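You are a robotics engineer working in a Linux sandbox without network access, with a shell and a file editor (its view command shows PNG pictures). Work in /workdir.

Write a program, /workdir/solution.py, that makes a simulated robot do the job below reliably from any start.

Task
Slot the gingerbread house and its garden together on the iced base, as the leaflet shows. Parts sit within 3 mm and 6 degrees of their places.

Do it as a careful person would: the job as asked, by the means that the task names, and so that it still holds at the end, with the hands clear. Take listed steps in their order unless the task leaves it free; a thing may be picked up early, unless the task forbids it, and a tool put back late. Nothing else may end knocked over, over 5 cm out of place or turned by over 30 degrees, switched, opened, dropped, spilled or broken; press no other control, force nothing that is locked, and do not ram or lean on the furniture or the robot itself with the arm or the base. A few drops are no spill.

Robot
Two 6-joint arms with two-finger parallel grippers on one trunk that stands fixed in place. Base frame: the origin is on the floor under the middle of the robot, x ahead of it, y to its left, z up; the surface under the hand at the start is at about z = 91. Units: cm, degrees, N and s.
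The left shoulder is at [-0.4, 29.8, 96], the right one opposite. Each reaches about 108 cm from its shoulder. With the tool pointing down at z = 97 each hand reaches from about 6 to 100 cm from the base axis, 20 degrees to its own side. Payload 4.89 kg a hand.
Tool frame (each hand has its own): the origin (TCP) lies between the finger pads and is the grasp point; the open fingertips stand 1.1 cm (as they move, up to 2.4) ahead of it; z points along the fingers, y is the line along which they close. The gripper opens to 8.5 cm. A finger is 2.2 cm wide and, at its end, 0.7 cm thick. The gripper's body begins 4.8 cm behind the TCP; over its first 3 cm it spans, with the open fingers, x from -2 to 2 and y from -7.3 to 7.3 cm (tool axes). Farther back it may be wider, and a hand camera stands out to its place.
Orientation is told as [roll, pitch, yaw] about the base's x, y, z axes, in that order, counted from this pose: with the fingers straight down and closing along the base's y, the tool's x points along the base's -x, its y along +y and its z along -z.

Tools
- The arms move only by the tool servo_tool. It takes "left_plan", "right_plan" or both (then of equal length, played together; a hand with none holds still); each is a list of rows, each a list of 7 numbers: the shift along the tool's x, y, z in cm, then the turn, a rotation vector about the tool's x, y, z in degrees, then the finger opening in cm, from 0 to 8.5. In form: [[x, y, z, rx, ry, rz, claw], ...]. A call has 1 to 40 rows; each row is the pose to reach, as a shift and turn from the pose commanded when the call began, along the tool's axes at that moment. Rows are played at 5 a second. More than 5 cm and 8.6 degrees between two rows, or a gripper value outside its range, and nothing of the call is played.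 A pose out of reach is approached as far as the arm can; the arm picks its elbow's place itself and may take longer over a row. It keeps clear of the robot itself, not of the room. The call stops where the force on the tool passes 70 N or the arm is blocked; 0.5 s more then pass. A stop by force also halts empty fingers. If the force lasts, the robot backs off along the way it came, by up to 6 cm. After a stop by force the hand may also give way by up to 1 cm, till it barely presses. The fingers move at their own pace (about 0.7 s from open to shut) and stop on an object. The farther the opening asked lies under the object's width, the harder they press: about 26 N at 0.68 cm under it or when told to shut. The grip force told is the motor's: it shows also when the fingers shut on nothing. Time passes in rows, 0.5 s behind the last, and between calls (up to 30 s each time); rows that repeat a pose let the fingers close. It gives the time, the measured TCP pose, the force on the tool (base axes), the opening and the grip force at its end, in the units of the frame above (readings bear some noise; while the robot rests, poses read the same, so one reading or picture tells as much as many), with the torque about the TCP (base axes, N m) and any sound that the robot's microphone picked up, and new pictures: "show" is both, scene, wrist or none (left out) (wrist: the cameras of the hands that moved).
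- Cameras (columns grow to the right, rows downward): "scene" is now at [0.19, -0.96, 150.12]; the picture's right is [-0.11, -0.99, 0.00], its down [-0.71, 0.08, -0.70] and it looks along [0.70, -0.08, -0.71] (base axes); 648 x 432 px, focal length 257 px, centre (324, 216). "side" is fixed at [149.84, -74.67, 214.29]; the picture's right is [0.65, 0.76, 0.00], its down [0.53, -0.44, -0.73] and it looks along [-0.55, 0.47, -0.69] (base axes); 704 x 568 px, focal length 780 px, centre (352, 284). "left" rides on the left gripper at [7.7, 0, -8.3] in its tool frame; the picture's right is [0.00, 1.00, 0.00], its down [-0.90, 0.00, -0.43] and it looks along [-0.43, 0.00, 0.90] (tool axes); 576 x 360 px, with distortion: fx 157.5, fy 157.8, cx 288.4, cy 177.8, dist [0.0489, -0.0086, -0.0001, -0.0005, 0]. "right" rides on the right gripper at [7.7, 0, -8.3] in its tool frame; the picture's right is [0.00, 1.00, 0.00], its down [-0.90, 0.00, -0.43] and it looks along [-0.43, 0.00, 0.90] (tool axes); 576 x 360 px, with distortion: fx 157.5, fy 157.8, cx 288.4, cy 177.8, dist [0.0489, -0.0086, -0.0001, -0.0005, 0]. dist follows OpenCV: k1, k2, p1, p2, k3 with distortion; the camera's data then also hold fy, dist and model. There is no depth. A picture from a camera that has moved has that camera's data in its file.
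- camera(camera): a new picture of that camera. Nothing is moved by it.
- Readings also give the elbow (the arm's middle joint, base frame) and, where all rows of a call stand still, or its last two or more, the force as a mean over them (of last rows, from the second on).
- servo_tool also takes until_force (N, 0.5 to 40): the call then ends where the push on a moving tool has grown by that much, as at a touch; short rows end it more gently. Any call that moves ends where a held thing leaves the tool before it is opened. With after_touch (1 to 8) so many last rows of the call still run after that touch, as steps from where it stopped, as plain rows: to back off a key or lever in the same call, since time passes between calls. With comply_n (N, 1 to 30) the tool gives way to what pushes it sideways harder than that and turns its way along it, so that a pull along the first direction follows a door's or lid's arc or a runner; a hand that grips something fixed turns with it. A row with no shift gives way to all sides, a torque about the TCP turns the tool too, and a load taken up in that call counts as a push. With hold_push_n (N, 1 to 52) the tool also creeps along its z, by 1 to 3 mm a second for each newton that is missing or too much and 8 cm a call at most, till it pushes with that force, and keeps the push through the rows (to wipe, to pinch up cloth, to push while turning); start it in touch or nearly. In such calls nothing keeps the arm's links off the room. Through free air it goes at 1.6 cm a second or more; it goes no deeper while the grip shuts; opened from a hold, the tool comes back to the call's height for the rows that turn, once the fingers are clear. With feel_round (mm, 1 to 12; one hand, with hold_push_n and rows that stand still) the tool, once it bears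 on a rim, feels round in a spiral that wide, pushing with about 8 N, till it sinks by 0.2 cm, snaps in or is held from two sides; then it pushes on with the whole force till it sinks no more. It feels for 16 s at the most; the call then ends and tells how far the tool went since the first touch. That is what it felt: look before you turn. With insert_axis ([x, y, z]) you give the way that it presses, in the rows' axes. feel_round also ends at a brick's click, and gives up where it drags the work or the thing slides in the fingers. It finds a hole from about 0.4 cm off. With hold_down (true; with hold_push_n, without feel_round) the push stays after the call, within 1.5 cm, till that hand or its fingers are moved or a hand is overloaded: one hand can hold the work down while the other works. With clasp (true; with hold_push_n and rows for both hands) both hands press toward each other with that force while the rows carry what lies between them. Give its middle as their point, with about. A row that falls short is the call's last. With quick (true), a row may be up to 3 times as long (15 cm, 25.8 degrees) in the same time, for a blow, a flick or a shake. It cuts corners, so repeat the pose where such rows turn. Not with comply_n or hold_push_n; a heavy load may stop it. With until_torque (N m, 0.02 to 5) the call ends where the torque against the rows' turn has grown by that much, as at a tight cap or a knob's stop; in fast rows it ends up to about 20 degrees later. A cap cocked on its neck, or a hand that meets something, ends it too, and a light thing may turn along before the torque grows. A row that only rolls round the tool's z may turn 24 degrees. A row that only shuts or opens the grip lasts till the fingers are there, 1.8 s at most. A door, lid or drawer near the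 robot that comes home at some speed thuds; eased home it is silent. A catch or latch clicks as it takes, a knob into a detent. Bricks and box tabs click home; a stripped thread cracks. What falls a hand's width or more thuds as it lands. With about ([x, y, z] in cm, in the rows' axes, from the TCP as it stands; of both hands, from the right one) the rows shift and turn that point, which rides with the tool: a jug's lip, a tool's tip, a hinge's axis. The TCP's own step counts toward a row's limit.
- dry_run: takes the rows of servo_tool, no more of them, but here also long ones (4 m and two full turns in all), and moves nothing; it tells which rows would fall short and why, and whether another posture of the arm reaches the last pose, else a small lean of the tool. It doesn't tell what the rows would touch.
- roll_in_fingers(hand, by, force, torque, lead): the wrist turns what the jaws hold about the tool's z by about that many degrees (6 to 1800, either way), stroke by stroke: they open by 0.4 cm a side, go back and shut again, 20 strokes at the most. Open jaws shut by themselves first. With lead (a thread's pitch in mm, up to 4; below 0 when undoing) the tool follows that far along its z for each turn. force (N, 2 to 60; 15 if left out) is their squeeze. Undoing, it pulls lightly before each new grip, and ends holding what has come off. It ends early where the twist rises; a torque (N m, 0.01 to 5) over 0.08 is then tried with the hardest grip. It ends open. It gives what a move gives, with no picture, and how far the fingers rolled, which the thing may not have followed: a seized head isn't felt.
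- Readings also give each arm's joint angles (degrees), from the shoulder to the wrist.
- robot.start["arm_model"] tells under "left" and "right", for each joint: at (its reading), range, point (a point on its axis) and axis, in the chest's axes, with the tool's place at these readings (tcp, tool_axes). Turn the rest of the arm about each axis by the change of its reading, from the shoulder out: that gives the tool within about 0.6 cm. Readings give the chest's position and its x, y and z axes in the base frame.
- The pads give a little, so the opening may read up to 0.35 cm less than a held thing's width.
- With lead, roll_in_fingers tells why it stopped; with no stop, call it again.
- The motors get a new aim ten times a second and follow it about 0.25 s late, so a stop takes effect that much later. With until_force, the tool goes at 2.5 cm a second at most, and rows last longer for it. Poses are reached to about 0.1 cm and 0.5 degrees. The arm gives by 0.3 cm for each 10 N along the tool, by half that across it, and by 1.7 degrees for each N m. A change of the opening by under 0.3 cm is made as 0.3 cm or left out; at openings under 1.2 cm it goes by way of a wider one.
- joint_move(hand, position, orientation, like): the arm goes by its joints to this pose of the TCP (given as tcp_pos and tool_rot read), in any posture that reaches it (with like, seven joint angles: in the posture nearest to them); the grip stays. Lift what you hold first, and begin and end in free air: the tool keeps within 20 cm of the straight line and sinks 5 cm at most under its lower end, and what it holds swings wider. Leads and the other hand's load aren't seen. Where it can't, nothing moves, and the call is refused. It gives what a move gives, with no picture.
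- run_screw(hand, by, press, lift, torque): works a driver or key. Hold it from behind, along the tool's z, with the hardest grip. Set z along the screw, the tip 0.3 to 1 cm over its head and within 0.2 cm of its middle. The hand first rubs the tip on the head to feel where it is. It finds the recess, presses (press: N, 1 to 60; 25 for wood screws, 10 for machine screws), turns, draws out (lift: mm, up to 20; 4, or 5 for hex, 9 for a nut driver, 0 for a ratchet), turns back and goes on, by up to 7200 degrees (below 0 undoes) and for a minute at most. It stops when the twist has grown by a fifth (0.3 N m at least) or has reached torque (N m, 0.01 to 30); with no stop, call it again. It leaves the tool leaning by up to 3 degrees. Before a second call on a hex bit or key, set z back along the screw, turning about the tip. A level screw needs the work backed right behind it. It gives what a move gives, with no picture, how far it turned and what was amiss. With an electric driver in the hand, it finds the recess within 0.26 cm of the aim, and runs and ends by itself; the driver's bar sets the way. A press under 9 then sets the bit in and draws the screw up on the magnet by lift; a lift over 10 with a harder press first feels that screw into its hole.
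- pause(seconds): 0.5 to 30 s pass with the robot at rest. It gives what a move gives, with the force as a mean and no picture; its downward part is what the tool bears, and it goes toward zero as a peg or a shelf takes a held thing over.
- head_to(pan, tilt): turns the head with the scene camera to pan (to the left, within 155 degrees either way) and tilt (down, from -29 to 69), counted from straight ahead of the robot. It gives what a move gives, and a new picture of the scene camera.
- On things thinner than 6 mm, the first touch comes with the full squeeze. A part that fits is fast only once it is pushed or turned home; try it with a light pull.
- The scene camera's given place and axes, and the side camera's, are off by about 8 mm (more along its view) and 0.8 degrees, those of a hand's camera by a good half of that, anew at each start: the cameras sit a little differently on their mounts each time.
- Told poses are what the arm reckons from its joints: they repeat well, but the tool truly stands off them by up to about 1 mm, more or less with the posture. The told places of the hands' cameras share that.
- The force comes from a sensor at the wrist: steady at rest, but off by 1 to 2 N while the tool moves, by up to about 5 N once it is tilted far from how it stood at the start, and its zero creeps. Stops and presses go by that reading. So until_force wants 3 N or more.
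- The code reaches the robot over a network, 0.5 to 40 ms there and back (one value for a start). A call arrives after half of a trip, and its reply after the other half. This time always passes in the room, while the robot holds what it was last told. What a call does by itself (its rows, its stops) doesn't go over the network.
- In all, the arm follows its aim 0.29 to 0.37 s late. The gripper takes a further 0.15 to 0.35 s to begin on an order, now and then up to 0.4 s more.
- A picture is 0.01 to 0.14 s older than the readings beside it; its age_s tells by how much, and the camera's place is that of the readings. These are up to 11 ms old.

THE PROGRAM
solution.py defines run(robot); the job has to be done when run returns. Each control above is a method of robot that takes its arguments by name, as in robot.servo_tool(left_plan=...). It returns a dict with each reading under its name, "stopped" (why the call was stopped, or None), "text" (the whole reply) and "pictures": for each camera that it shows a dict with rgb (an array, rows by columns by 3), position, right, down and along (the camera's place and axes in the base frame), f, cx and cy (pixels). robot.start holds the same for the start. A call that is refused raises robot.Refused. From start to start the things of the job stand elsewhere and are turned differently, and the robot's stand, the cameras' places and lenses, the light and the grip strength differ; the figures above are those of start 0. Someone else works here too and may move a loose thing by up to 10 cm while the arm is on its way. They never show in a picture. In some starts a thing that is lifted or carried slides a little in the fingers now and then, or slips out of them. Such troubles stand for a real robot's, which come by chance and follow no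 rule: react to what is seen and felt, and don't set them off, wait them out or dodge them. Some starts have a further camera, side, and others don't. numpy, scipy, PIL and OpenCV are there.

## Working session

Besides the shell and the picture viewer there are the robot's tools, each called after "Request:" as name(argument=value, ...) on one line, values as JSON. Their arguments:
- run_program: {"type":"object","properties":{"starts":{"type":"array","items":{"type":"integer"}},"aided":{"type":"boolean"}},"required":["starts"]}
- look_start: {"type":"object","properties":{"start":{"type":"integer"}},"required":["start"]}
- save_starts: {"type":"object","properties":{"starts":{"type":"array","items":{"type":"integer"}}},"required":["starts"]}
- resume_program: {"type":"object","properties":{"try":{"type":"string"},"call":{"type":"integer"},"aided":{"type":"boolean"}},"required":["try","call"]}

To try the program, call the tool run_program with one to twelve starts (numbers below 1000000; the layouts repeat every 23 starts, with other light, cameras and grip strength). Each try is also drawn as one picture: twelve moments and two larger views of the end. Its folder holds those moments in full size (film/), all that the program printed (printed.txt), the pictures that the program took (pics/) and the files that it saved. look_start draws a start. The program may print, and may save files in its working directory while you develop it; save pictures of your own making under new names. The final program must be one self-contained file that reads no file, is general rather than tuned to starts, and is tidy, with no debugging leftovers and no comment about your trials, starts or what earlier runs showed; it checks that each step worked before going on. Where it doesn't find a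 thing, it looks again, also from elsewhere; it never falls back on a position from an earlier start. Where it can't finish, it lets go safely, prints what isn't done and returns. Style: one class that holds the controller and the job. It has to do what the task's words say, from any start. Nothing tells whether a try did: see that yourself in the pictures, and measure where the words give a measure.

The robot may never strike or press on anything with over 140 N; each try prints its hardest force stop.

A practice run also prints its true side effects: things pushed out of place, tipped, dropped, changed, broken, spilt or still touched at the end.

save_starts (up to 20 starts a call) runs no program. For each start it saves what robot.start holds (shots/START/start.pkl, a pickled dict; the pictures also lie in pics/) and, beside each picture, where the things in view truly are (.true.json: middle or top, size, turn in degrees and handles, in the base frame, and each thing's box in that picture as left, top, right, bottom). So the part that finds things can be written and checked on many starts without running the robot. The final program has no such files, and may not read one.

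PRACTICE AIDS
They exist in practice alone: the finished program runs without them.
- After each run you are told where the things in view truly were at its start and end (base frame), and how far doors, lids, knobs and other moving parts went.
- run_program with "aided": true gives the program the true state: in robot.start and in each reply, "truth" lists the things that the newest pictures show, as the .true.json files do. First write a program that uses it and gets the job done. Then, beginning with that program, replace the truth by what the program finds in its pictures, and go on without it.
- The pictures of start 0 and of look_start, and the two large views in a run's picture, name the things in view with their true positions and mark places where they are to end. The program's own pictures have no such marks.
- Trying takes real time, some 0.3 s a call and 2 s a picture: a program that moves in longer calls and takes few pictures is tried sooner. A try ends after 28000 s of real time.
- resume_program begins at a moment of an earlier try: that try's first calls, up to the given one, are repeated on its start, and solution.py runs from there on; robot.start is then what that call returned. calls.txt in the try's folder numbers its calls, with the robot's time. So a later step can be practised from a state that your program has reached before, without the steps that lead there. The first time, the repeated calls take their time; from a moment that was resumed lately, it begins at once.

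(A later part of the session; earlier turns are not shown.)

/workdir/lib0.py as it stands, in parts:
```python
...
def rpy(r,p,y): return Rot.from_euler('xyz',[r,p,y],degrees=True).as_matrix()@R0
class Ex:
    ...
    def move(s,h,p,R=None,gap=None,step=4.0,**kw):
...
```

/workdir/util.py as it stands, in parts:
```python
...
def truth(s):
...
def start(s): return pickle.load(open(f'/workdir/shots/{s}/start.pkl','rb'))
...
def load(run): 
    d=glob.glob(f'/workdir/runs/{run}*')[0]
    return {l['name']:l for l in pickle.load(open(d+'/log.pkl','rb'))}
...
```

View /workdir/start0/pics/000_scene.png

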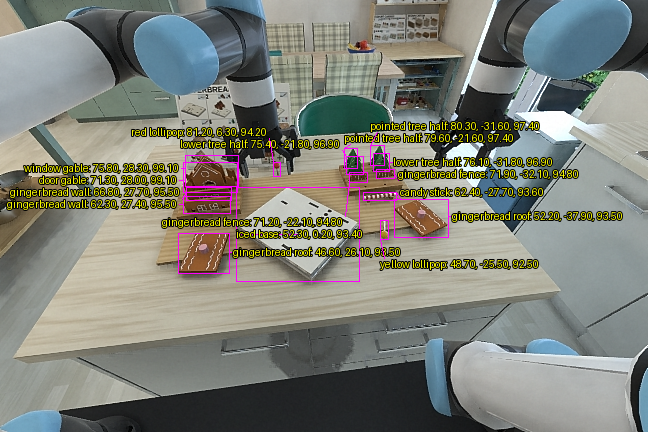

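```bash
cd /workdir; python3 -c "
from util import *
t=truth(0)
for a in t: print(a)
for s in range(23):
    T=truth(s)
    out=[]
    for t in T:
        n=t['name']
        if any(k in n for k in ('base','roof','lolli','door')):
            out.append('%s(%.0f,%.0f,%.1f y%.0f t%.0f)'%(n.replace('gingerbread ','')[:4],*t['centre'],t['yaw'],t.get('tilt',0)))
    print(s,' '.join(out))
"; ls start0/pics; ls pics; cat solution.py
```

```text
{'name': 'candy stick', 'centre': [62.4, -27.7, 93.6], 'size': [1.2, 11.0, 1.2], 'yaw': 4.0, 'tilt': 0, 'foot_top_z': [93.0, 94.2], 'box': [131, 204, 181, 213]}
{'name': 'door gable', 'centre': [71.3, 28.0, 99.1], 'size': [16.0, 0.8, 13.1], 'yaw': -86.0, 'tilt': 0, 'foot_top_z': [92.5, 105.6], 'box': [346, 235, 424, 259]}
{'name': 'gingerbread fence', 'centre': [71.2, -22.1, 94.8], 'size': [6.0, 0.8, 4.5], 'yaw': -86.0, 'tilt': 0, 'foot_top_z': [92.5, 97.0], 'box': [170, 235, 200, 248]}
{'name': 'gingerbread fence', 'centre': [71.9, -32.1, 94.8], 'size': [6.0, 0.8, 4.5], 'yaw': -86.0, 'tilt': 0, 'foot_top_z': [92.5, 97.0], 'box': [130, 238, 162, 250]}
{'name': 'gingerbread roof', 'centre': [46.6, 26.1, 93.5], 'size': [9.8, 13.0, 2.6], 'yaw': -97.0, 'tilt': 0, 'foot_top_z': [92.2, 94.8], 'box': [358, 103, 432, 172]}
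{'name': 'gingerbread roof', 'centre': [52.2, -37.9, 93.5], 'size': [9.8, 13.0, 2.6], 'yaw': -70.0, 'tilt': 0, 'foot_top_z': [92.2, 94.8], 'box': [46, 130, 137, 199]}
{'name': 'gingerbread wall', 'centre': [66.8, 27.7, 95.5], 'size': [12.8, 0.8, 6.0], 'yaw': -86.0, 'tilt': 0, 'foot_top_z': [92.5, 98.5], 'box': [377, 220, 421, 237]}
{'name': 'gingerbread wall', 'centre': [62.3, 27.4, 95.5], 'size': [12.8, 0.8, 6.0], 'yaw': -86.0, 'tilt': 0, 'foot_top_z': [92.5, 98.5], 'box': [361, 205, 426, 222]}
{'name': 'iced base', 'centre': [52.3, 0.2, 93.4], 'size': [29.0, 23.0, 2.4], 'yaw': 46.0, 'tilt': 0, 'foot_top_z': [92.2, 94.6], 'box': [181, 69, 351, 234]}
{'name': 'lower tree half', 'centre': [75.4, -21.8, 96.9], 'size': [6.4, 0.8, 8.7], 'yaw': -86.0, 'tilt': 0, 'foot_top_z': [92.5, 101.2], 'box': [176, 247, 194, 260]}
{'name': 'lower tree half', 'centre': [76.1, -31.8, 96.9], 'size': [6.4, 0.8, 8.7], 'yaw': -86.0, 'tilt': 0, 'foot_top_z': [92.5, 101.2], 'box': [135, 249, 168, 266]}
{'name': 'pointed tree half', 'centre': [79.6, -21.6, 97.4], 'size': [6.4, 0.8, 9.8], 'yaw': -86.0, 'tilt': 0, 'foot_top_z': [92.5, 102.3]}
{'name': 'pointed tree half', 'centre': [80.3, -31.6, 97.4], 'size': [6.4, 0.8, 9.8], 'yaw': -86.0, 'tilt': 0, 'foot_top_z': [92.5, 102.3], 'box': [157, 260, 174, 264]}
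{'name': 'red lollipop', 'centre': [81.2, 6.3, 94.2], 'size': [2.4, 2.3, 6.4], 'yaw': 178.0, 'tilt': 0, 'foot_top_z': [91.0, 97.4], 'box': [292, 253, 299, 273]}
{'name': 'window gable', 'centre': [75.8, 28.3, 99.1], 'size': [16.0, 0.8, 13.1], 'yaw': -86.0, 'tilt': 0, 'foot_top_z': [92.5, 105.6], 'box': [345, 248, 417, 279]}
{'name': 'yellow lollipop', 'centre': [48.7, -25.5, 92.5], 'size': [2.4, 2.3, 6.4], 'yaw': 42.0, 'tilt': 102, 'foot_top_z': [90.4, 94.6], 'box': [140, 137, 156, 167]}
0 door(71,28,99.1 y-86 t0) roof(47,26,93.5 y-97 t0) roof(52,-38,93.5 y-70 t0) iced(52,0,93.4 y46 t0) red (81,6,94.2 y178 t0) yell(49,-26,92.5 y42 t102)
1 door(80,34,99.1 y-87 t0) roof(57,30,93.5 y-76 t0) roof(57,-23,93.4 y60 t8) iced(66,8,93.4 y-88 t0) red (88,-8,93.0 y52 t80) yell(81,-8,93.0 y8 t80)
2 door(78,29,99.1 y-89 t0) roof(48,6,93.1 y-20 t6) roof(50,-22,93.1 y7 t9) iced(68,2,93.4 y-89 t0) red (86,-40,91.8 y-104 t80) yell(52,-12,92.5 y121 t66)
3 door(78,38,99.1 y-99 t0) roof(57,47,93.5 y141 t0) roof(44,-12,93.5 y-127 t8) iced(44,17,93.2 y113 t3) red (68,8,93.0 y156 t80) yell(74,-1,93.0 y-123 t80)
4 door(77,37,99.1 y-92 t0) roof(57,42,93.5 y50 t0) roof(50,-24,93.5 y175 t0) iced(53,13,93.4 y-29 t0) red (83,-6,92.6 y-66 t106) yell(78,6,93.0 y-67 t80)
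5 door(63,36,99.1 y-79 t0) roof(40,34,93.5 y64 t0) roof(46,-19,93.4 y-25 t8) iced(52,10,93.4 y-82 t0) red (60,-11,93.0 y51 t80) yell(54,-34,92.6 y-25 t104)
6 door(81,36,99.1 y-89 t0) roof(53,42,93.3 y68 t8) roof(54,-25,93.3 y122 t7) iced(61,10,93.4 y-73 t0) red (87,-6,93.0 y-145 t80) yell(84,1,93.0 y132 t80)
7 door(76,30,99.1 y-92 t0) roof(57,33,93.5 y-131 t0) roof(52,-30,93.5 y105 t0) iced(49,3,93.4 y39 t4) red (83,-15,94.2 y-167 t0) yell(80,3,93.0 y147 t80)
8 door(69,43,99.1 y-85 t0) roof(53,40,93.5 y7 t0) roof(42,-4,93.0 y-154 t6) iced(65,16,93.4 y87 t0) red (78,-24,94.2 y119 t0) yell(48,10,93.0 y32 t80)
9 door(71,24,99.1 y-90 t0) roof(43,27,93.3 y145 t7) roof(43,-31,93.2 y-180 t10) iced(44,-3,93.3 y-30 t4) red (66,2,93.0 y23 t80) yell(69,-44,94.2 y-3 t0)
10 door(72,33,99.1 y-92 t0) roof(48,42,93.5 y-46 t0) roof(82,-24,93.0 y1 t7) iced(61,7,93.4 y-158 t0) red (54,-30,93.0 y-69 t80) yell(54,-35,92.5 y175 t66)
11 door(77,30,99.1 y-91 t0) roof(49,33,93.3 y54 t7) roof(50,-26,93.5 y30 t0) iced(50,1,93.4 y69 t4) red (85,-15,94.2 y-61 t0) yell(69,-38,94.2 y1 t0)
12 door(65,42,99.1 y-81 t0) roof(41,36,93.5 y87 t0) roof(48,-11,93.5 y112 t0) iced(59,13,93.4 y-81 t0) red (64,-23,93.0 y5 t80) yell(76,4,93.0 y-94 t80)
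13 door(73,17,99.1 y-98 t0) roof(53,27,93.5 y58 t0) roof(42,-30,93.5 y90 t0) iced(59,-9,93.4 y-98 t0) red (48,-41,93.0 y-161 t80) yell(76,-24,94.2 y-46 t0)
14 door(69,26,99.1 y-91 t0) roof(39,29,93.1 y-109 t6) roof(41,-30,93.4 y105 t8) iced(43,-1,93.4 y119 t0) red (75,-36,93.8 y88 t32) yell(72,-5,93.0 y129 t80)
15 door(75,30,99.1 y-94 t0) roof(49,33,93.4 y-93 t10) roof(48,-31,93.5 y-98 t0) iced(47,11,93.3 y85 t6) red (80,-35,94.2 y-160 t0) yell(64,-13,93.0 y125 t80)
16 door(73,36,99.1 y-92 t0) roof(43,39,93.0 y-16 t6) roof(48,-20,93.5 y-50 t0) iced(53,14,93.4 y2 t0) red (76,-6,93.0 y137 t80) yell(45,-2,92.4 y-64 t97)
17 door(84,33,99.1 y-94 t0) roof(64,41,93.5 y163 t0) roof(57,-18,93.5 y-139 t0) iced(55,11,93.3 y-90 t5) red (72,-10,94.3 y173 t52) yell(75,-34,94.2 y142 t0)
18 door(78,38,99.1 y-93 t0) roof(50,39,93.3 y-156 t8) roof(45,-15,93.1 y154 t7) iced(57,12,93.4 y11 t0) red (80,12,93.0 y-99 t80) yell(84,4,92.5 y-85 t66)
19 door(65,25,99.1 y-81 t0) roof(44,30,93.5 y-27 t0) roof(46,-36,93.3 y-125 t7) iced(42,-3,93.4 y25 t4) red (67,-17,93.0 y-117 t80) yell(59,-44,92.6 y15 t104)
20 door(77,53,99.1 y-89 t0) roof(48,49,93.1 y134 t6) roof(48,-6,93.1 y61 t6) iced(52,19,93.4 y-15 t0) red (69,-15,94.2 y82 t0) yell(78,-14,92.5 y-112 t101)
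21 door(71,33,99.1 y-82 t0) roof(43,33,93.2 y-151 t8) roof(50,-29,93.0 y-5 t7) iced(50,-3,93.4 y-81 t0) red (77,10,93.0 y29 t80) yell(75,-5,93.0 y151 t80)
22 door(68,33,99.1 y-92 t0) roof(49,41,93.5 y-167 t0) roof(41,-23,93.5 y145 t0) iced(65,3,93.4 y88 t0) red (47,12,93.0 y-9 t80) yell(41,-7,92.5 y-140 t100)
000_left.json
000_left.png
000_right.json
000_right.png
000_scene.json
000_scene.png
000_side.json
000_side.png
a.png
b.png
l0.png
l1.png
l2.png
l3.png
m0.png
m1.png
m2.png
m3.png
import numpy as np, pickle, cv2
from scipy.spatial.transform import Rotation as Rot
R0=np.diag([-1.,1,-1])
def rpy(r,p,y): return Rot.from_euler('xyz',[r,p,y],degrees=True).as_matrix()@R0
class Ex:
    def __init__(s,robot):
        s.r=robot; s.last=robot.start; s.gap={'left':8.5,'right':8.5}; s.n=0; s.log=[]
    def pose(s,h):
        return np.array(s.last[h+'_tcp_pos']), rpy(*s.last[h+'_tool_rot'])
    def move(s,h,p,R=None,gap=None,step=4.0,**kw):
        p0,Ra=s.pose(h)
        if R is None: R=Ra
        if gap is not None: s.gap[h]=gap
        d=Ra.T@(np.array(p,float)-p0); w=Rot.from_matrix(Ra.T@R).as_rotvec(degrees=True)
        n=int(max(np.ceil(np.linalg.norm(d)/step),np.ceil(np.linalg.norm(w)/8),1))
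        n=min(n,39)
        rows=[list(d*k/n)+list(w*k/n)+[s.gap[h]] for k in range(1,n+1)]
        rows.append(rows[-1])
        s.last=s.r.servo_tool(**{h+'_plan':[[float(x) for x in r] for r in rows]},**kw)
        p1,R1=s.pose(h)
        print(h,'->',np.round(p,2),'err',np.round(p1-p,2),np.round(Rot.from_matrix(R1@R.T).as_rotvec(degrees=True),1),s.last['stopped'],s.last[h+'_contact_force'],s.last[h+'_joint angles'])
        return s.last
    def snap(s,h,name):
        r=s.r.camera(camera=h)
        p=r['pictures'][h]
        s.log.append(dict(name=name,pic=p,pose=s.pose(h) if h in s.gap else None,hand=h,truth=r.get('truth')))
        pickle.dump(s.log,open('log.pkl','wb'))
        return p
    def camat(s,h,c,R,**kw):
        return s.move(h,np.array(c)-R@np.array([7.7,0,-8.3]),R,**kw)
def run(robot):
    e=Ex(robot)
    T=robot.start['truth']
    def find(n): return sorted([t for t in T if t['name']==n],key=lambda t:t['centre'][0])
    e.move('right',[35,-40,125],rpy(0,0,0))
    e.move('left',[40,40,122],rpy(0,0,0))
    def show(h,t,name,depth,sgn,dist,yaw=None,gap=2.0):
        o='left' if h=='right' else 'right'
        c=np.array(t['centre']); top=t['foot_top_z'][1]
        R=rpy(0,0,t['yaw']+(180 if sgn<0 else 0)) if yaw is None else rpy(0,0,yaw)
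        e.move(h,[c[0],c[1],112],R,gap=gap)
        e.move(h,[c[0],c[1],top-depth],R,step=2)
        e.move(h,[c[0],c[1],top-depth],R,gap=0)
        e.last=robot.pause(seconds=0.5)
        print(name,e.last[h+'_finger_gap'],e.last[h+'_grip_force'],e.last[h+'_contact_force'])
        e.move(h,[c[0],c[1],top-depth+4],R,step=1)
        e.last=robot.pause(seconds=0.5); print('weight',e.last[h+'_contact_force'])
        e.move(h,[c[0],c[1],114],R)
        S=np.array([45,5*sgn,122]); a=np.radians(45*sgn); d=np.array([np.cos(a),np.sin(a),0])
        e.move(h,S,rpy(0,0,-45*sgn))
        Ro=rpy(0,-85,45*sgn)
        e.camat(o,S-d*(dist+6)-[0,0,8],Ro,gap=8.5)
        e.camat(o,S-d*dist-[0,0,8],Ro)
        e.snap(o,name+'_a'); e.log[-1]['pose']=e.pose(h)
        e.snap(h,name+'_own')
        e.camat(o,S-d*(dist+4)-[0,0,8],Ro)
        e.move(h,S,rpy(0,0,45*sgn))
        e.snap(o,name+'_s'); e.log[-1]['pose']=e.pose(h)
        e.move(h,S,rpy(0,0,135*sgn))
        e.snap(o,name+'_b'); e.log[-1]['pose']=e.pose(h)
        e.move(h,S,rpy(0,0,45*sgn))
        e.camat(o,S-d*(dist+10)-[0,0,8],Ro)
        e.move(o,[35,-40*sgn,125],rpy(0,0,0))
        e.move(h,S,rpy(0,0,-45*sgn))
        e.move(h,[c[0],c[1],114],R)
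        e.move(h,[c[0],c[1],top-depth+3],R)
        e.move(h,[c[0],c[1],top-depth+0.1],R,step=0.3,until_force=5)
        e.move(h,e.pose(h)[0],R,gap=gap)
        e.move(h,[c[0],c[1],112],R)
    show('left',find('gingerbread wall')[0],'wall',-0.6,1,13)
    show('left',find('door gable')[0],'door',0.2,1,13)
    show('left',find('window gable')[0],'window',0.2,1,13)
    show('left',sorted(find('gingerbread roof'),key=lambda t:-t['centre'][1])[0],'roof',-0.8,1,15,yaw=-93,gap=4)
    e.move('left',[35,40,125],rpy(0,0,0))
    show('right',find('pointed tree half')[0],'pointed',0.0,-1,11)
    show('right',find('lower tree half')[0],'lower',-0.8,-1,11)
    show('right',find('candy stick')[0],'candy',-1.3,-1,12,yaw=99)
    show('right',find('yellow lollipop')[0],'lolli',-0.5,-1,11,yaw=-4,gap=3.5)
    e.snap('scene','end')
```

View /workdir/start0/pics/000_side.png

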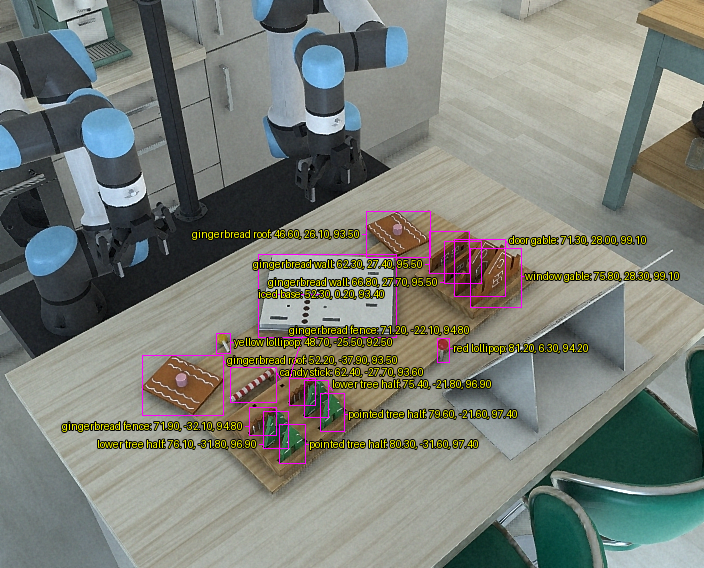

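```bash
cd /workdir; for r in runs/*; do echo $r; ls $r/pics | tr '\n' ' '; echo; done; python3 -c "
from util import *
for r in ('004','005','006','007'):
    try: print(r,list(load(r).keys()))
    except Exception as e: print(r,e)
"; cat start0/pics/000_scene.true.json 2>/dev/null | head -50; python3 -c "
import json
d=json.load(open('/workdir/shots/0/pics/000_scene.true.json')); print(d.keys()); print({k:v for k,v in d.items() if k!='things'})"
```

```text
runs/003_start12
000_left.json 000_left.png 000_right.json 000_right.png 000_scene.json 000_scene.png 
runs/004_start12
000_left.json 000_left.png 000_right.json 000_right.png 000_scene.json 000_scene.png 005_left.json 005_left.png 007_left.json 007_left.png 009_left.json 009_left.png 013_left.json 013_left.png 017_scene.json 017_scene.png 018_left.json 018_left.png 
runs/005_start12
000_left.json 000_left.png 000_right.json 000_right.png 000_scene.json 000_scene.png 003_left.json 003_left.png 006_left.json 006_left.png 008_left.json 008_left.png 010_left.json 010_left.png 013_left.json 013_left.png 014_scene.json 014_scene.png 018_left.json 018_left.png 021_left.json 021_left.png 025_left.json 025_left.png 028_scene.json 028_scene.png 030_scene.json 030_scene.png 032_scene.json 032_scene.png 045_left.json 045_left.png 049_left.json 049_left.png 052_left.json 052_left.png 056_scene.json 056_scene.png 058_scene.json 058_scene.png 060_scene.json 060_scene.png 073_left.json 073_left.png 077_left.json 077_left.png 080_left.json 080_left.png 084_scene.json 084_scene.png 086_scene.json 086_scene.png 088_scene.json 088_scene.png 102_right.json 102_right.png 106_right.json 106_right.png 109_right.json 109_right.png 112_right.json 112_right.png 116_scene.json 116_scene.png 118_scene.json 118_scene.png 120_scene.json 120_scene.png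 133_right.json 133_right.png 136_right.json 136_right.png 140_right.json 140_right.png 143_scene.json 143_scene.png 145_scene.json 145_scene.png 147_scene.json 147_scene.png 159_right.json 159_right.png 163_right.json 163_right.png 166_right.json 166_right.png 169_scene.json 169_scene.png 171_scene.json 171_scene.png 173_scene.json 173_scene.png 183_scene.json 183_scene.png 
runs/006_start12
000_left.json 000_left.png 000_right.json 000_right.png 000_scene.json 000_scene.png 039_left.json 039_left.png 044_left.json 044_left.png 049_left.json 049_left.png 054_left.json 054_left.png 059_left.json 059_left.png 064_left.json 064_left.png 069_left.json 069_left.png 074_left.json 074_left.png 079_left.json 079_left.png 084_left.json 084_left.png 088_left.json 088_left.png 093_left.json 093_left.png 097_left.json 097_left.png 101_left.json 101_left.png 104_left.json 104_left.png 111_right.json 111_right.png 115_right.json 115_right.png 120_right.json 120_right.png 125_right.json 125_right.png 130_right.json 130_right.png 134_right.json 134_right.png 139_right.json 139_right.png 144_right.json 144_right.png 148_right.json 148_right.png 153_right.json 153_right.png 157_right.json 157_right.png 163_right.json 163_right.png 166_right.json 166_right.png 170_right.json 170_right.png 172_right.json 172_right.png 179_right.json 179_right.png 180_left.json 180_left.png 183_right.json 183_right.png 184_left.json 184_left.png 188_right.json 188_right.png 189_left.json 189_left.png 192_right.json 192_right.png 193_left.json 193_left.png 196_right.json 196_right.png 197_left.json 197_left.png 200_right.json 200_right.png 201_left.json 201_left.png 204_right.json 204_right.png 207_right.json 207_right.png 208_scene.json 208_scene.png 
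runs/007_start12
000_left.json 000_left.png 000_right.json 000_right.png 000_scene.json 000_scene.png 016_right.json 016_right.png 017_left.json 017_left.png 021_right.json 021_right.png 024_right.json 024_right.png 049_right.json 049_right.png 050_left.json 050_left.png 054_right.json 054_right.png 057_right.json 057_right.png 082_right.json 082_right.png 083_left.json 083_left.png 087_right.json 087_right.png 089_right.json 089_right.png 114_right.json 114_right.png 115_left.json 115_left.png 119_right.json 119_right.png 121_right.json 121_right.png 146_left.json 146_left.png 147_right.json 147_right.png 150_left.json 150_left.png 152_left.json 152_left.png 175_left.json 175_left.png 176_right.json 176_right.png 179_left.json 179_left.png 182_left.json 182_left.png 204_left.json 204_left.png 205_right.json 205_right.png 208_left.json 208_left.png 211_left.json 211_left.png 233_left.json 233_left.png 234_right.json 234_right.png 237_left.json 237_left.png 239_left.json 239_left.png 250_scene.json 250_scene.png 
004 ['l0', 'l1', 'l2', 'l3', 'scene']
005 ['base0', 'base1', 'base2', 'base3', 'rack0', 'wall_pre', 'wall_grip', 'wall_held', 'wall_a', 'wall_s', 'wall_b', 'door_pre', 'door_grip', 'door_held', 'door_a', 'door_s', 'door_b', 'window_pre', 'window_grip', 'window_held', 'window_a', 'window_s', 'window_b', 'rack1', 'fence_pre', 'fence_grip', 'fence_held', 'fence_a', 'fence_s', 'fence_b', 'lower_pre', 'lower_grip', 'lower_held', 'lower_a', 'lower_s', 'lower_b', 'pointed_pre', 'pointed_grip', 'pointed_held', 'pointed_a', 'pointed_s', 'pointed_b', 'end']
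006 ['left0', 'left1', 'left2', 'left3', 'left4', 'left5', 'left6', 'left7', 'left8', 'left9', 'left10', 'roofL0', 'roofL1', 'rackL0', 'rackL1', 'right0', 'right1', 'right2', 'right3', 'right4', 'right5', 'right6', 'right7', 'right8', 'right9', 'right10', 'candy0', 'candy1', 'rackR0', 'rackR1', 'prof8.5', 'own8.5', 'prof4', 'own4', 'prof3', 'own3', 'prof2', 'own2', 'prof1.2', 'own1.2', 'prof0', 'own0', 'side', 'side2', 'end']
007 ['wall_a', 'wall_own', 'wall_s', 'wall_b', 'door_a', 'door_own', 'door_s', 'door_b', 'window_a', 'window_own', 'window_s', 'window_b', 'roof_a', 'roof_own', 'roof_s', 'roof_b', 'pointed_a', 'pointed_own', 'pointed_s', 'pointed_b', 'lower_a', 'lower_own', 'lower_s', 'lower_b', 'candy_a', 'candy_own', 'candy_s', 'candy_b', 'lolli_a', 'lolli_own', 'lolli_s', 'lolli_b', 'end']
dict_keys(['time_s', 'things'])
{'time_s': 0.0}
```

```bash
cd /workdir; cat > mont.py <<'E'
import cv2,numpy as np
def mont(ims,out,cols=2,scale=1.0,labels=None):
    ims=[cv2.resize(i,None,fx=scale,fy=scale,interpolation=cv2.INTER_CUBIC if scale>1 else cv2.INTER_AREA) if scale!=1 else i.copy() for i in ims]
    h=max(i.shape[0] for i in ims); w=max(i.shape[1] for i in ims)
    rows=(len(ims)+cols-1)//cols
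    M=np.zeros((rows*h,cols*w,3),np.uint8)
    for k,i in enumerate(ims):
        if labels: cv2.putText(i,str(labels[k]),(4,16),0,0.55,(255,0,255),2)
        M[k//cols*h:k//cols*h+i.shape[0],k%cols*w:k%cols*w+i.shape[1]]=i
    cv2.imwrite(out,M)
E
python3 -c "
from util import *; from mont import *
L=load('004'); mont([L[k]['pic']['rgb'][::-1,::-1,::-1] for k in ('l0','l1','l2','l3')],'pics/a.png',2,1.6)
L=load('005'); K=['wall_pre','wall_grip','wall_held','door_pre','door_grip','door_held','lower_pre','lower_grip','lower_held','pointed_pre','pointed_grip','pointed_held']
mont([L[k]['pic']['rgb'][:,:,::-1] for k in K],'pics/b.png',3,1,K)
"
```

```text
(no output)
```

View /workdir/pics/a.png

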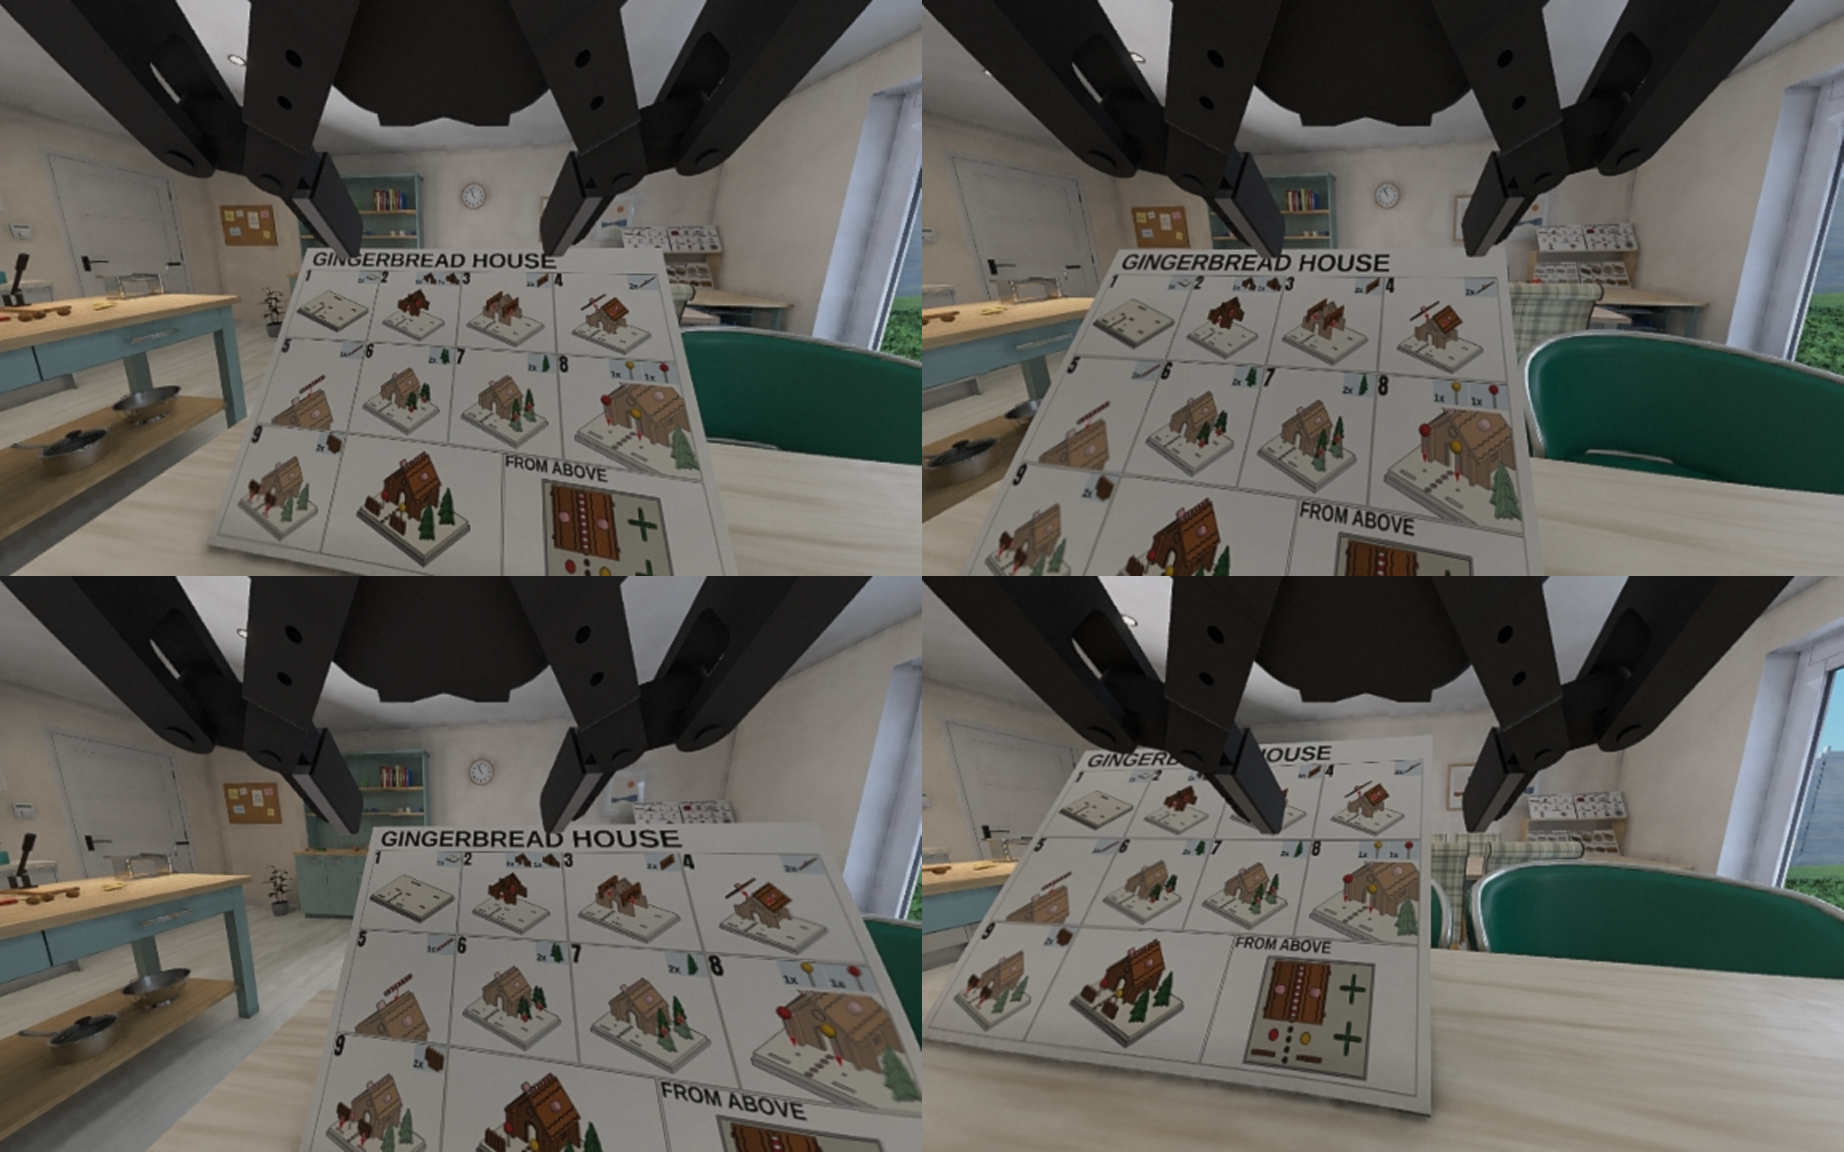

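View /workdir/pics/b.png

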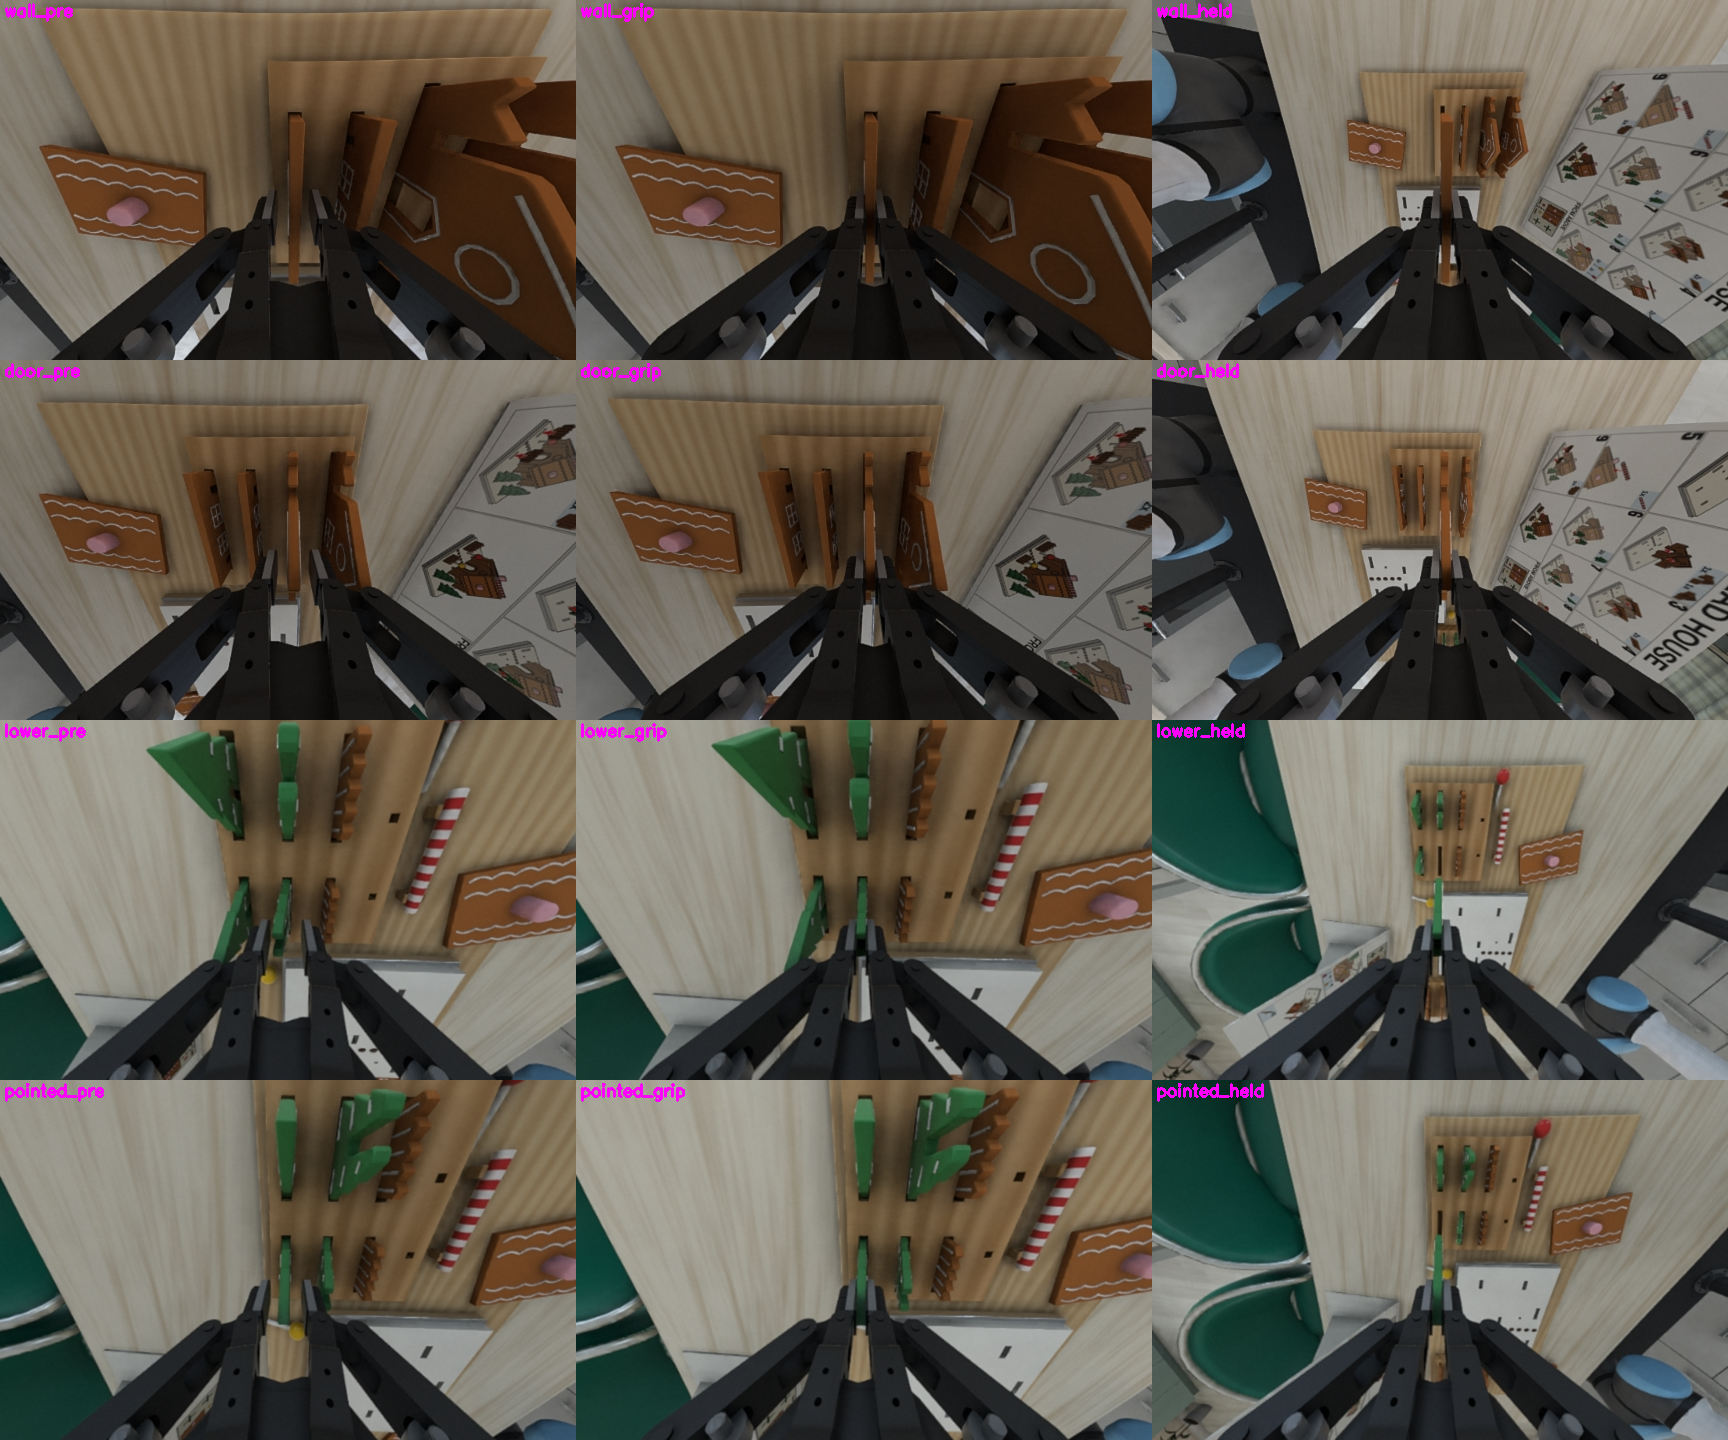

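```bash
cd /workdir; cat lib0.py > solution.py; cat >> solution.py <<'E'
def run(robot):
    np.set_printoptions(suppress=True,precision=3,linewidth=170)
    e=Ex(robot)
    print(robot.start['pictures']['left']['position'],robot.start['pictures']['left']['right'],robot.start['left_tcp_pos'],robot.start['left_tool_rot'])
    print({k:v for k,v in robot.start.items() if k not in('pictures','text','truth')})
    e.move('right',[35,-40,125],rpy(0,0,0))
    e.move('left',[50,20,118],rpy(0,0,20))
    def rd(tag):
        r=robot.pause(seconds=0.5); e.last=r
        print(tag,r['t'],r['left_tcp_pos'],r['left_tool_rot'],r['left_joint angles'])
    rd('a')
    for d in ([0,0,0,0],[0.03,0,0,0.1],[0.06,0.02,0,0.2],[0.06,0.05,0.04,0.3],[1.03,0.05,0.04,0.3],[5.03,3.05,0.04,10.3],[0.02,0.02,0.02,0.2]):
        try:
            r=robot.joint_move(hand='left',position=[50+d[0],20+d[1],118+d[2]],orientation=[0,0,20+d[3]])
            print('jm',d,r['t'],r['left_tcp_pos'],r['left_tool_rot'],r['stopped'])
        except Exception as x: print('refused',x)
        rd('   ')
    def rows(L,**kw):
        r=robot.servo_tool(left_plan=[[float(v) for v in a]+[8.5] for a in L],**kw); print('rows',L[0],len(L),r['t'],r['left_tcp_pos'],r['left_tool_rot']); rd('   ')
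    rows([[0,0,0,0,0,0]]*2)
    for k in range(4): rows([[0,0.03,0,0,0,0]]*2)
    for k in range(4): rows([[0,0,0,0,0,0.15]]*2)
    # commutator
    for k in range(3):
        a=2.0; d=1.2; s=np.sin(np.radians(a)); c=np.cos(np.radians(a))
        rows([[0,0,0,a,0,0],[0,0,0,a,0,0],[0,d*s,-d*c,a,0,0],[0,d*s,-d*c,a,0,0],[0,d*s,-d*c,0,0,0],[0,d*s,-d*c,0,0,0],[0,d*s,0,0,0,0],[0,d*s,0,0,0,0]])
    for k in range(3):
        A=Rot.from_rotvec([3,0,0],degrees=True);B=Rot.from_rotvec([0,3,0],degrees=True)
        seq=[A,A*B,A*B*A.inv(),A*B*A.inv()*B.inv()]
        rows([[0,0,0,*q.as_rotvec(degrees=True).round(3)] for q in seq for _ in (0,1)])
    for k in range(3): rows([[0,0.03,0,0,0,0]]*2,until_force=5)
    for k in range(3): rows([[0,0.03,0,0,0,0]]*2,comply_n=20)
    for k in range(3): rows([[0,0.03,0,0,0,0]]*2,quick=True)
    r=robot.servo_tool(left_plan=[[0,0,0,0,0,0,8.5]],show='wrist'); print(r['text']); print(r['pictures'].keys()); print({k:v for k,v in r['pictures']['left'].items() if k!='rgb'})
    r=robot.head_to(pan=0,tilt=45); print(r['text']);print({k:v for k,v in r['pictures']['scene'].items() if k!='rgb'})
E
```

```text
(no output)
```

Request:
run_program(starts=[12])

```text
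start 12: the program ran to its end; ended at 77 s after 67 calls; force stops 0; side effects: none; picture: runs/008_start12/film.png
truly, at the start (base frame, cm): iced base middle [59.2, 13.2, 93.4], turned -81.0 degrees; window gable middle [69.5, 42.5, 99.1], turned -81.0 degrees; door gable middle [65.0, 41.9, 99.1], turned -81.0 degrees; gingerbread wall middle [60.6, 41.2, 95.5], turned -81.0 degrees; gingerbread roof middle [40.8, 35.6, 93.5], turned 87.0 degrees; gingerbread wall middle [56.1, 40.5, 95.5], turned -81.0 degrees; gingerbread roof middle [48.3, -11.4, 93.5], turned 112.0 degrees; candy stick middle [60.9, -14.4, 93.6], turned 9.0 degrees; lower tree half middle [73.4, -7.4, 96.9], turned -81.0 degrees; lower tree half middle [74.9, -17.3, 96.9], turned -81.0 degrees; pointed tree half middle [77.6, -6.8, 97.4], turned -81.0 degrees; pointed tree half middle [79.1, -16.7, 97.4], turned -81.0 degrees; gingerbread fence middle [69.3, -8.1, 94.8], turned -81.0 degrees; gingerbread fence middle [70.8, -18.0, 94.8], turned -81.0 degrees; red lollipop middle [64.0, -22.6, 93.0], turned 5.0 degrees; yellow lollipop middle [76.1, 3.7, 93.0], turned -94.0 degrees
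truly, at the end (base frame, cm): iced base middle [59.2, 13.2, 93.4], turned -81.0 degrees; window gable middle [69.5, 42.5, 99.1], turned -81.0 degrees; door gable middle [65.0, 41.9, 99.1], turned -81.0 degrees; gingerbread wall middle [60.6, 41.2, 95.5], turned -81.0 degrees; gingerbread roof middle [40.8, 35.6, 93.5], turned 87.0 degrees; gingerbread wall middle [56.1, 40.5, 95.5], turned -81.0 degrees; gingerbread roof middle [48.3, -11.4, 93.5], turned 112.0 degrees; candy stick middle [60.9, -14.4, 93.6], turned 9.0 degrees; lower tree half middle [73.4, -7.4, 96.9], turned -81.0 degrees; lower tree half middle [74.9, -17.3, 96.9], turned -81.0 degrees; pointed tree half middle [77.6, -6.8, 97.4], turned -81.0 degrees; pointed tree half middle [79.1, -16.7, 97.4], turned -81.0 degrees; gingerbread fence middle [69.3, -8.1, 94.8], turned -81.0 degrees; gingerbread fence middle [70.8, -18.0, 94.8], turned -81.0 degrees; red lollipop middle [64.0, -22.6, 93.0], turned 5.0 degrees; yellow lollipop middle [76.1, 3.7, 93.0], turned -94.0 degrees
04] [0.0, 0.1, 18.9] [10.2, -2.7, 0.0, 87.1, 84.4, 90.0, 29.2]
rows [0, 0.03, 0, 0, 0, 0] 2 72.0 [49.88, 20.44, 118.04] [0.0, 0.1, 18.9]
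    73.1 [49.88, 20.44, 118.04] [0.0, 0.1, 18.9] [10.2, -2.7, 0.0, 87.1, 84.4, 90.0, 29.2]
rows [0, 0.03, 0, 0, 0, 0] 2 74.1 [49.88, 20.44, 118.04] [0.0, 0.1, 18.9]
    75.1 [49.88, 20.44, 118.04] [0.0, 0.1, 18.9] [10.2, -2.7, 0.0, 87.1, 84.4, 90.0, 29.2]
t: 76.0
left_tcp_pos: [49.88, 20.44, 118.04]
left_tool_rot: [0.0, 0.1, 18.9]
left_contact_force: [0.4, -0.4, -0.1]
left_mean force: [0.33, -0.29, -0.24]
left_wrist_torque: [0.06, 0.04, 0.01]
left_finger_gap: 8.51
left_grip_force: 0.0
left_joint angles: [10.2, -2.7, 0.0, 87.1, 84.4, 90.0, 29.2]
left_elbow: [3.9, 41.71, 138.52]
right_tcp_pos: [35.0, -39.97, 125.04]
right_tool_rot: [0.0, 0.0, 0.0]
right_contact_force: [-0.1, 0.3, 0.1]
right_mean force: [0.08, 0.13, -0.12]
right_wrist_torque: [-0.05, 0.0, 0.0]
right_finger_gap: 8.51
right_grip_force: 0.1
right_joint angles: [-23.4, -28.2, 0.0, 94.5, 66.3, 90.0, -23.4]
right_elbow: [-12.2, -33.4, 133.39]
left joints allow a turn about the tool's z of: [200.0, -140.0]
chest position: [-0.0, -0.0, 96.01]
chest axes: [[1.0, 0.0, 0.0], [0.0, 1.0, 0.0], [0.0, 0.0, 1.0]]
head pan, tilt: [10.6, 44.4]
dict_keys(['left'])
{'position': array([ 42.58,  17.97, 126.37]), 'right': array([-0.324,  0.946,  0.001]), 'down': array([0.855, 0.293, 0.429]), 'along': array([ 0.405,  0.14 , -0.903]), 'f': 157.5, 'cx': 288.4, 'cy': 177.8, 'fy': 157.8, 'dist': array([ 0.049, -0.009, -0.   , -0.001,  0.   ]), 'model': 'radial', 'age_s': 0.112}
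t: 77.1
left_tcp_pos: [49.88, 20.44, 118.04]
left_tool_rot: [0.0, 0.1, 18.9]
left_contact_force: [0.3, -0.4, -0.3]
left_wrist_torque: [0.06, 0.03, 0.01]
left_finger_gap: 8.51
left_grip_force: 0.0
left_joint angles: [10.2, -2.7, 0.0, 87.1, 84.4, 90.0, 29.2]
left_elbow: [3.9, 41.71, 138.52]
right_tcp_pos: [35.0, -39.97, 125.04]
right_tool_rot: [0.0, 0.0, 0.0]
right_contact_force: [0.4, 0.0, -0.3]
right_wrist_torque: [0.0, 0.05, 0.0]
right_finger_gap: 8.51
right_grip_force: 0.1
right_joint angles: [-23.4, -28.2, 0.0, 94.5, 66.3, 90.0, -23.4]
right_elbow: [-12.2, -33.4, 133.39]
chest position: [-0.0, -0.0, 96.01]
chest axes: [[1.0, 0.0, 0.0], [0.0, 1.0, 0.0], [0.0, 0.0, 1.0]]
head pan, tilt: [0.0, 45.1]
{'position': array([  0.27,   0.  , 150.16]), 'right': array([ 0., -1.,  0.]), 'down': array([-0.708,  0.   , -0.706]), 'along': array([ 0.706,  0.   , -0.708]), 'f': 293.5, 'cx': 324.0, 'cy': 216.0, 'age_s': 0.104}
```

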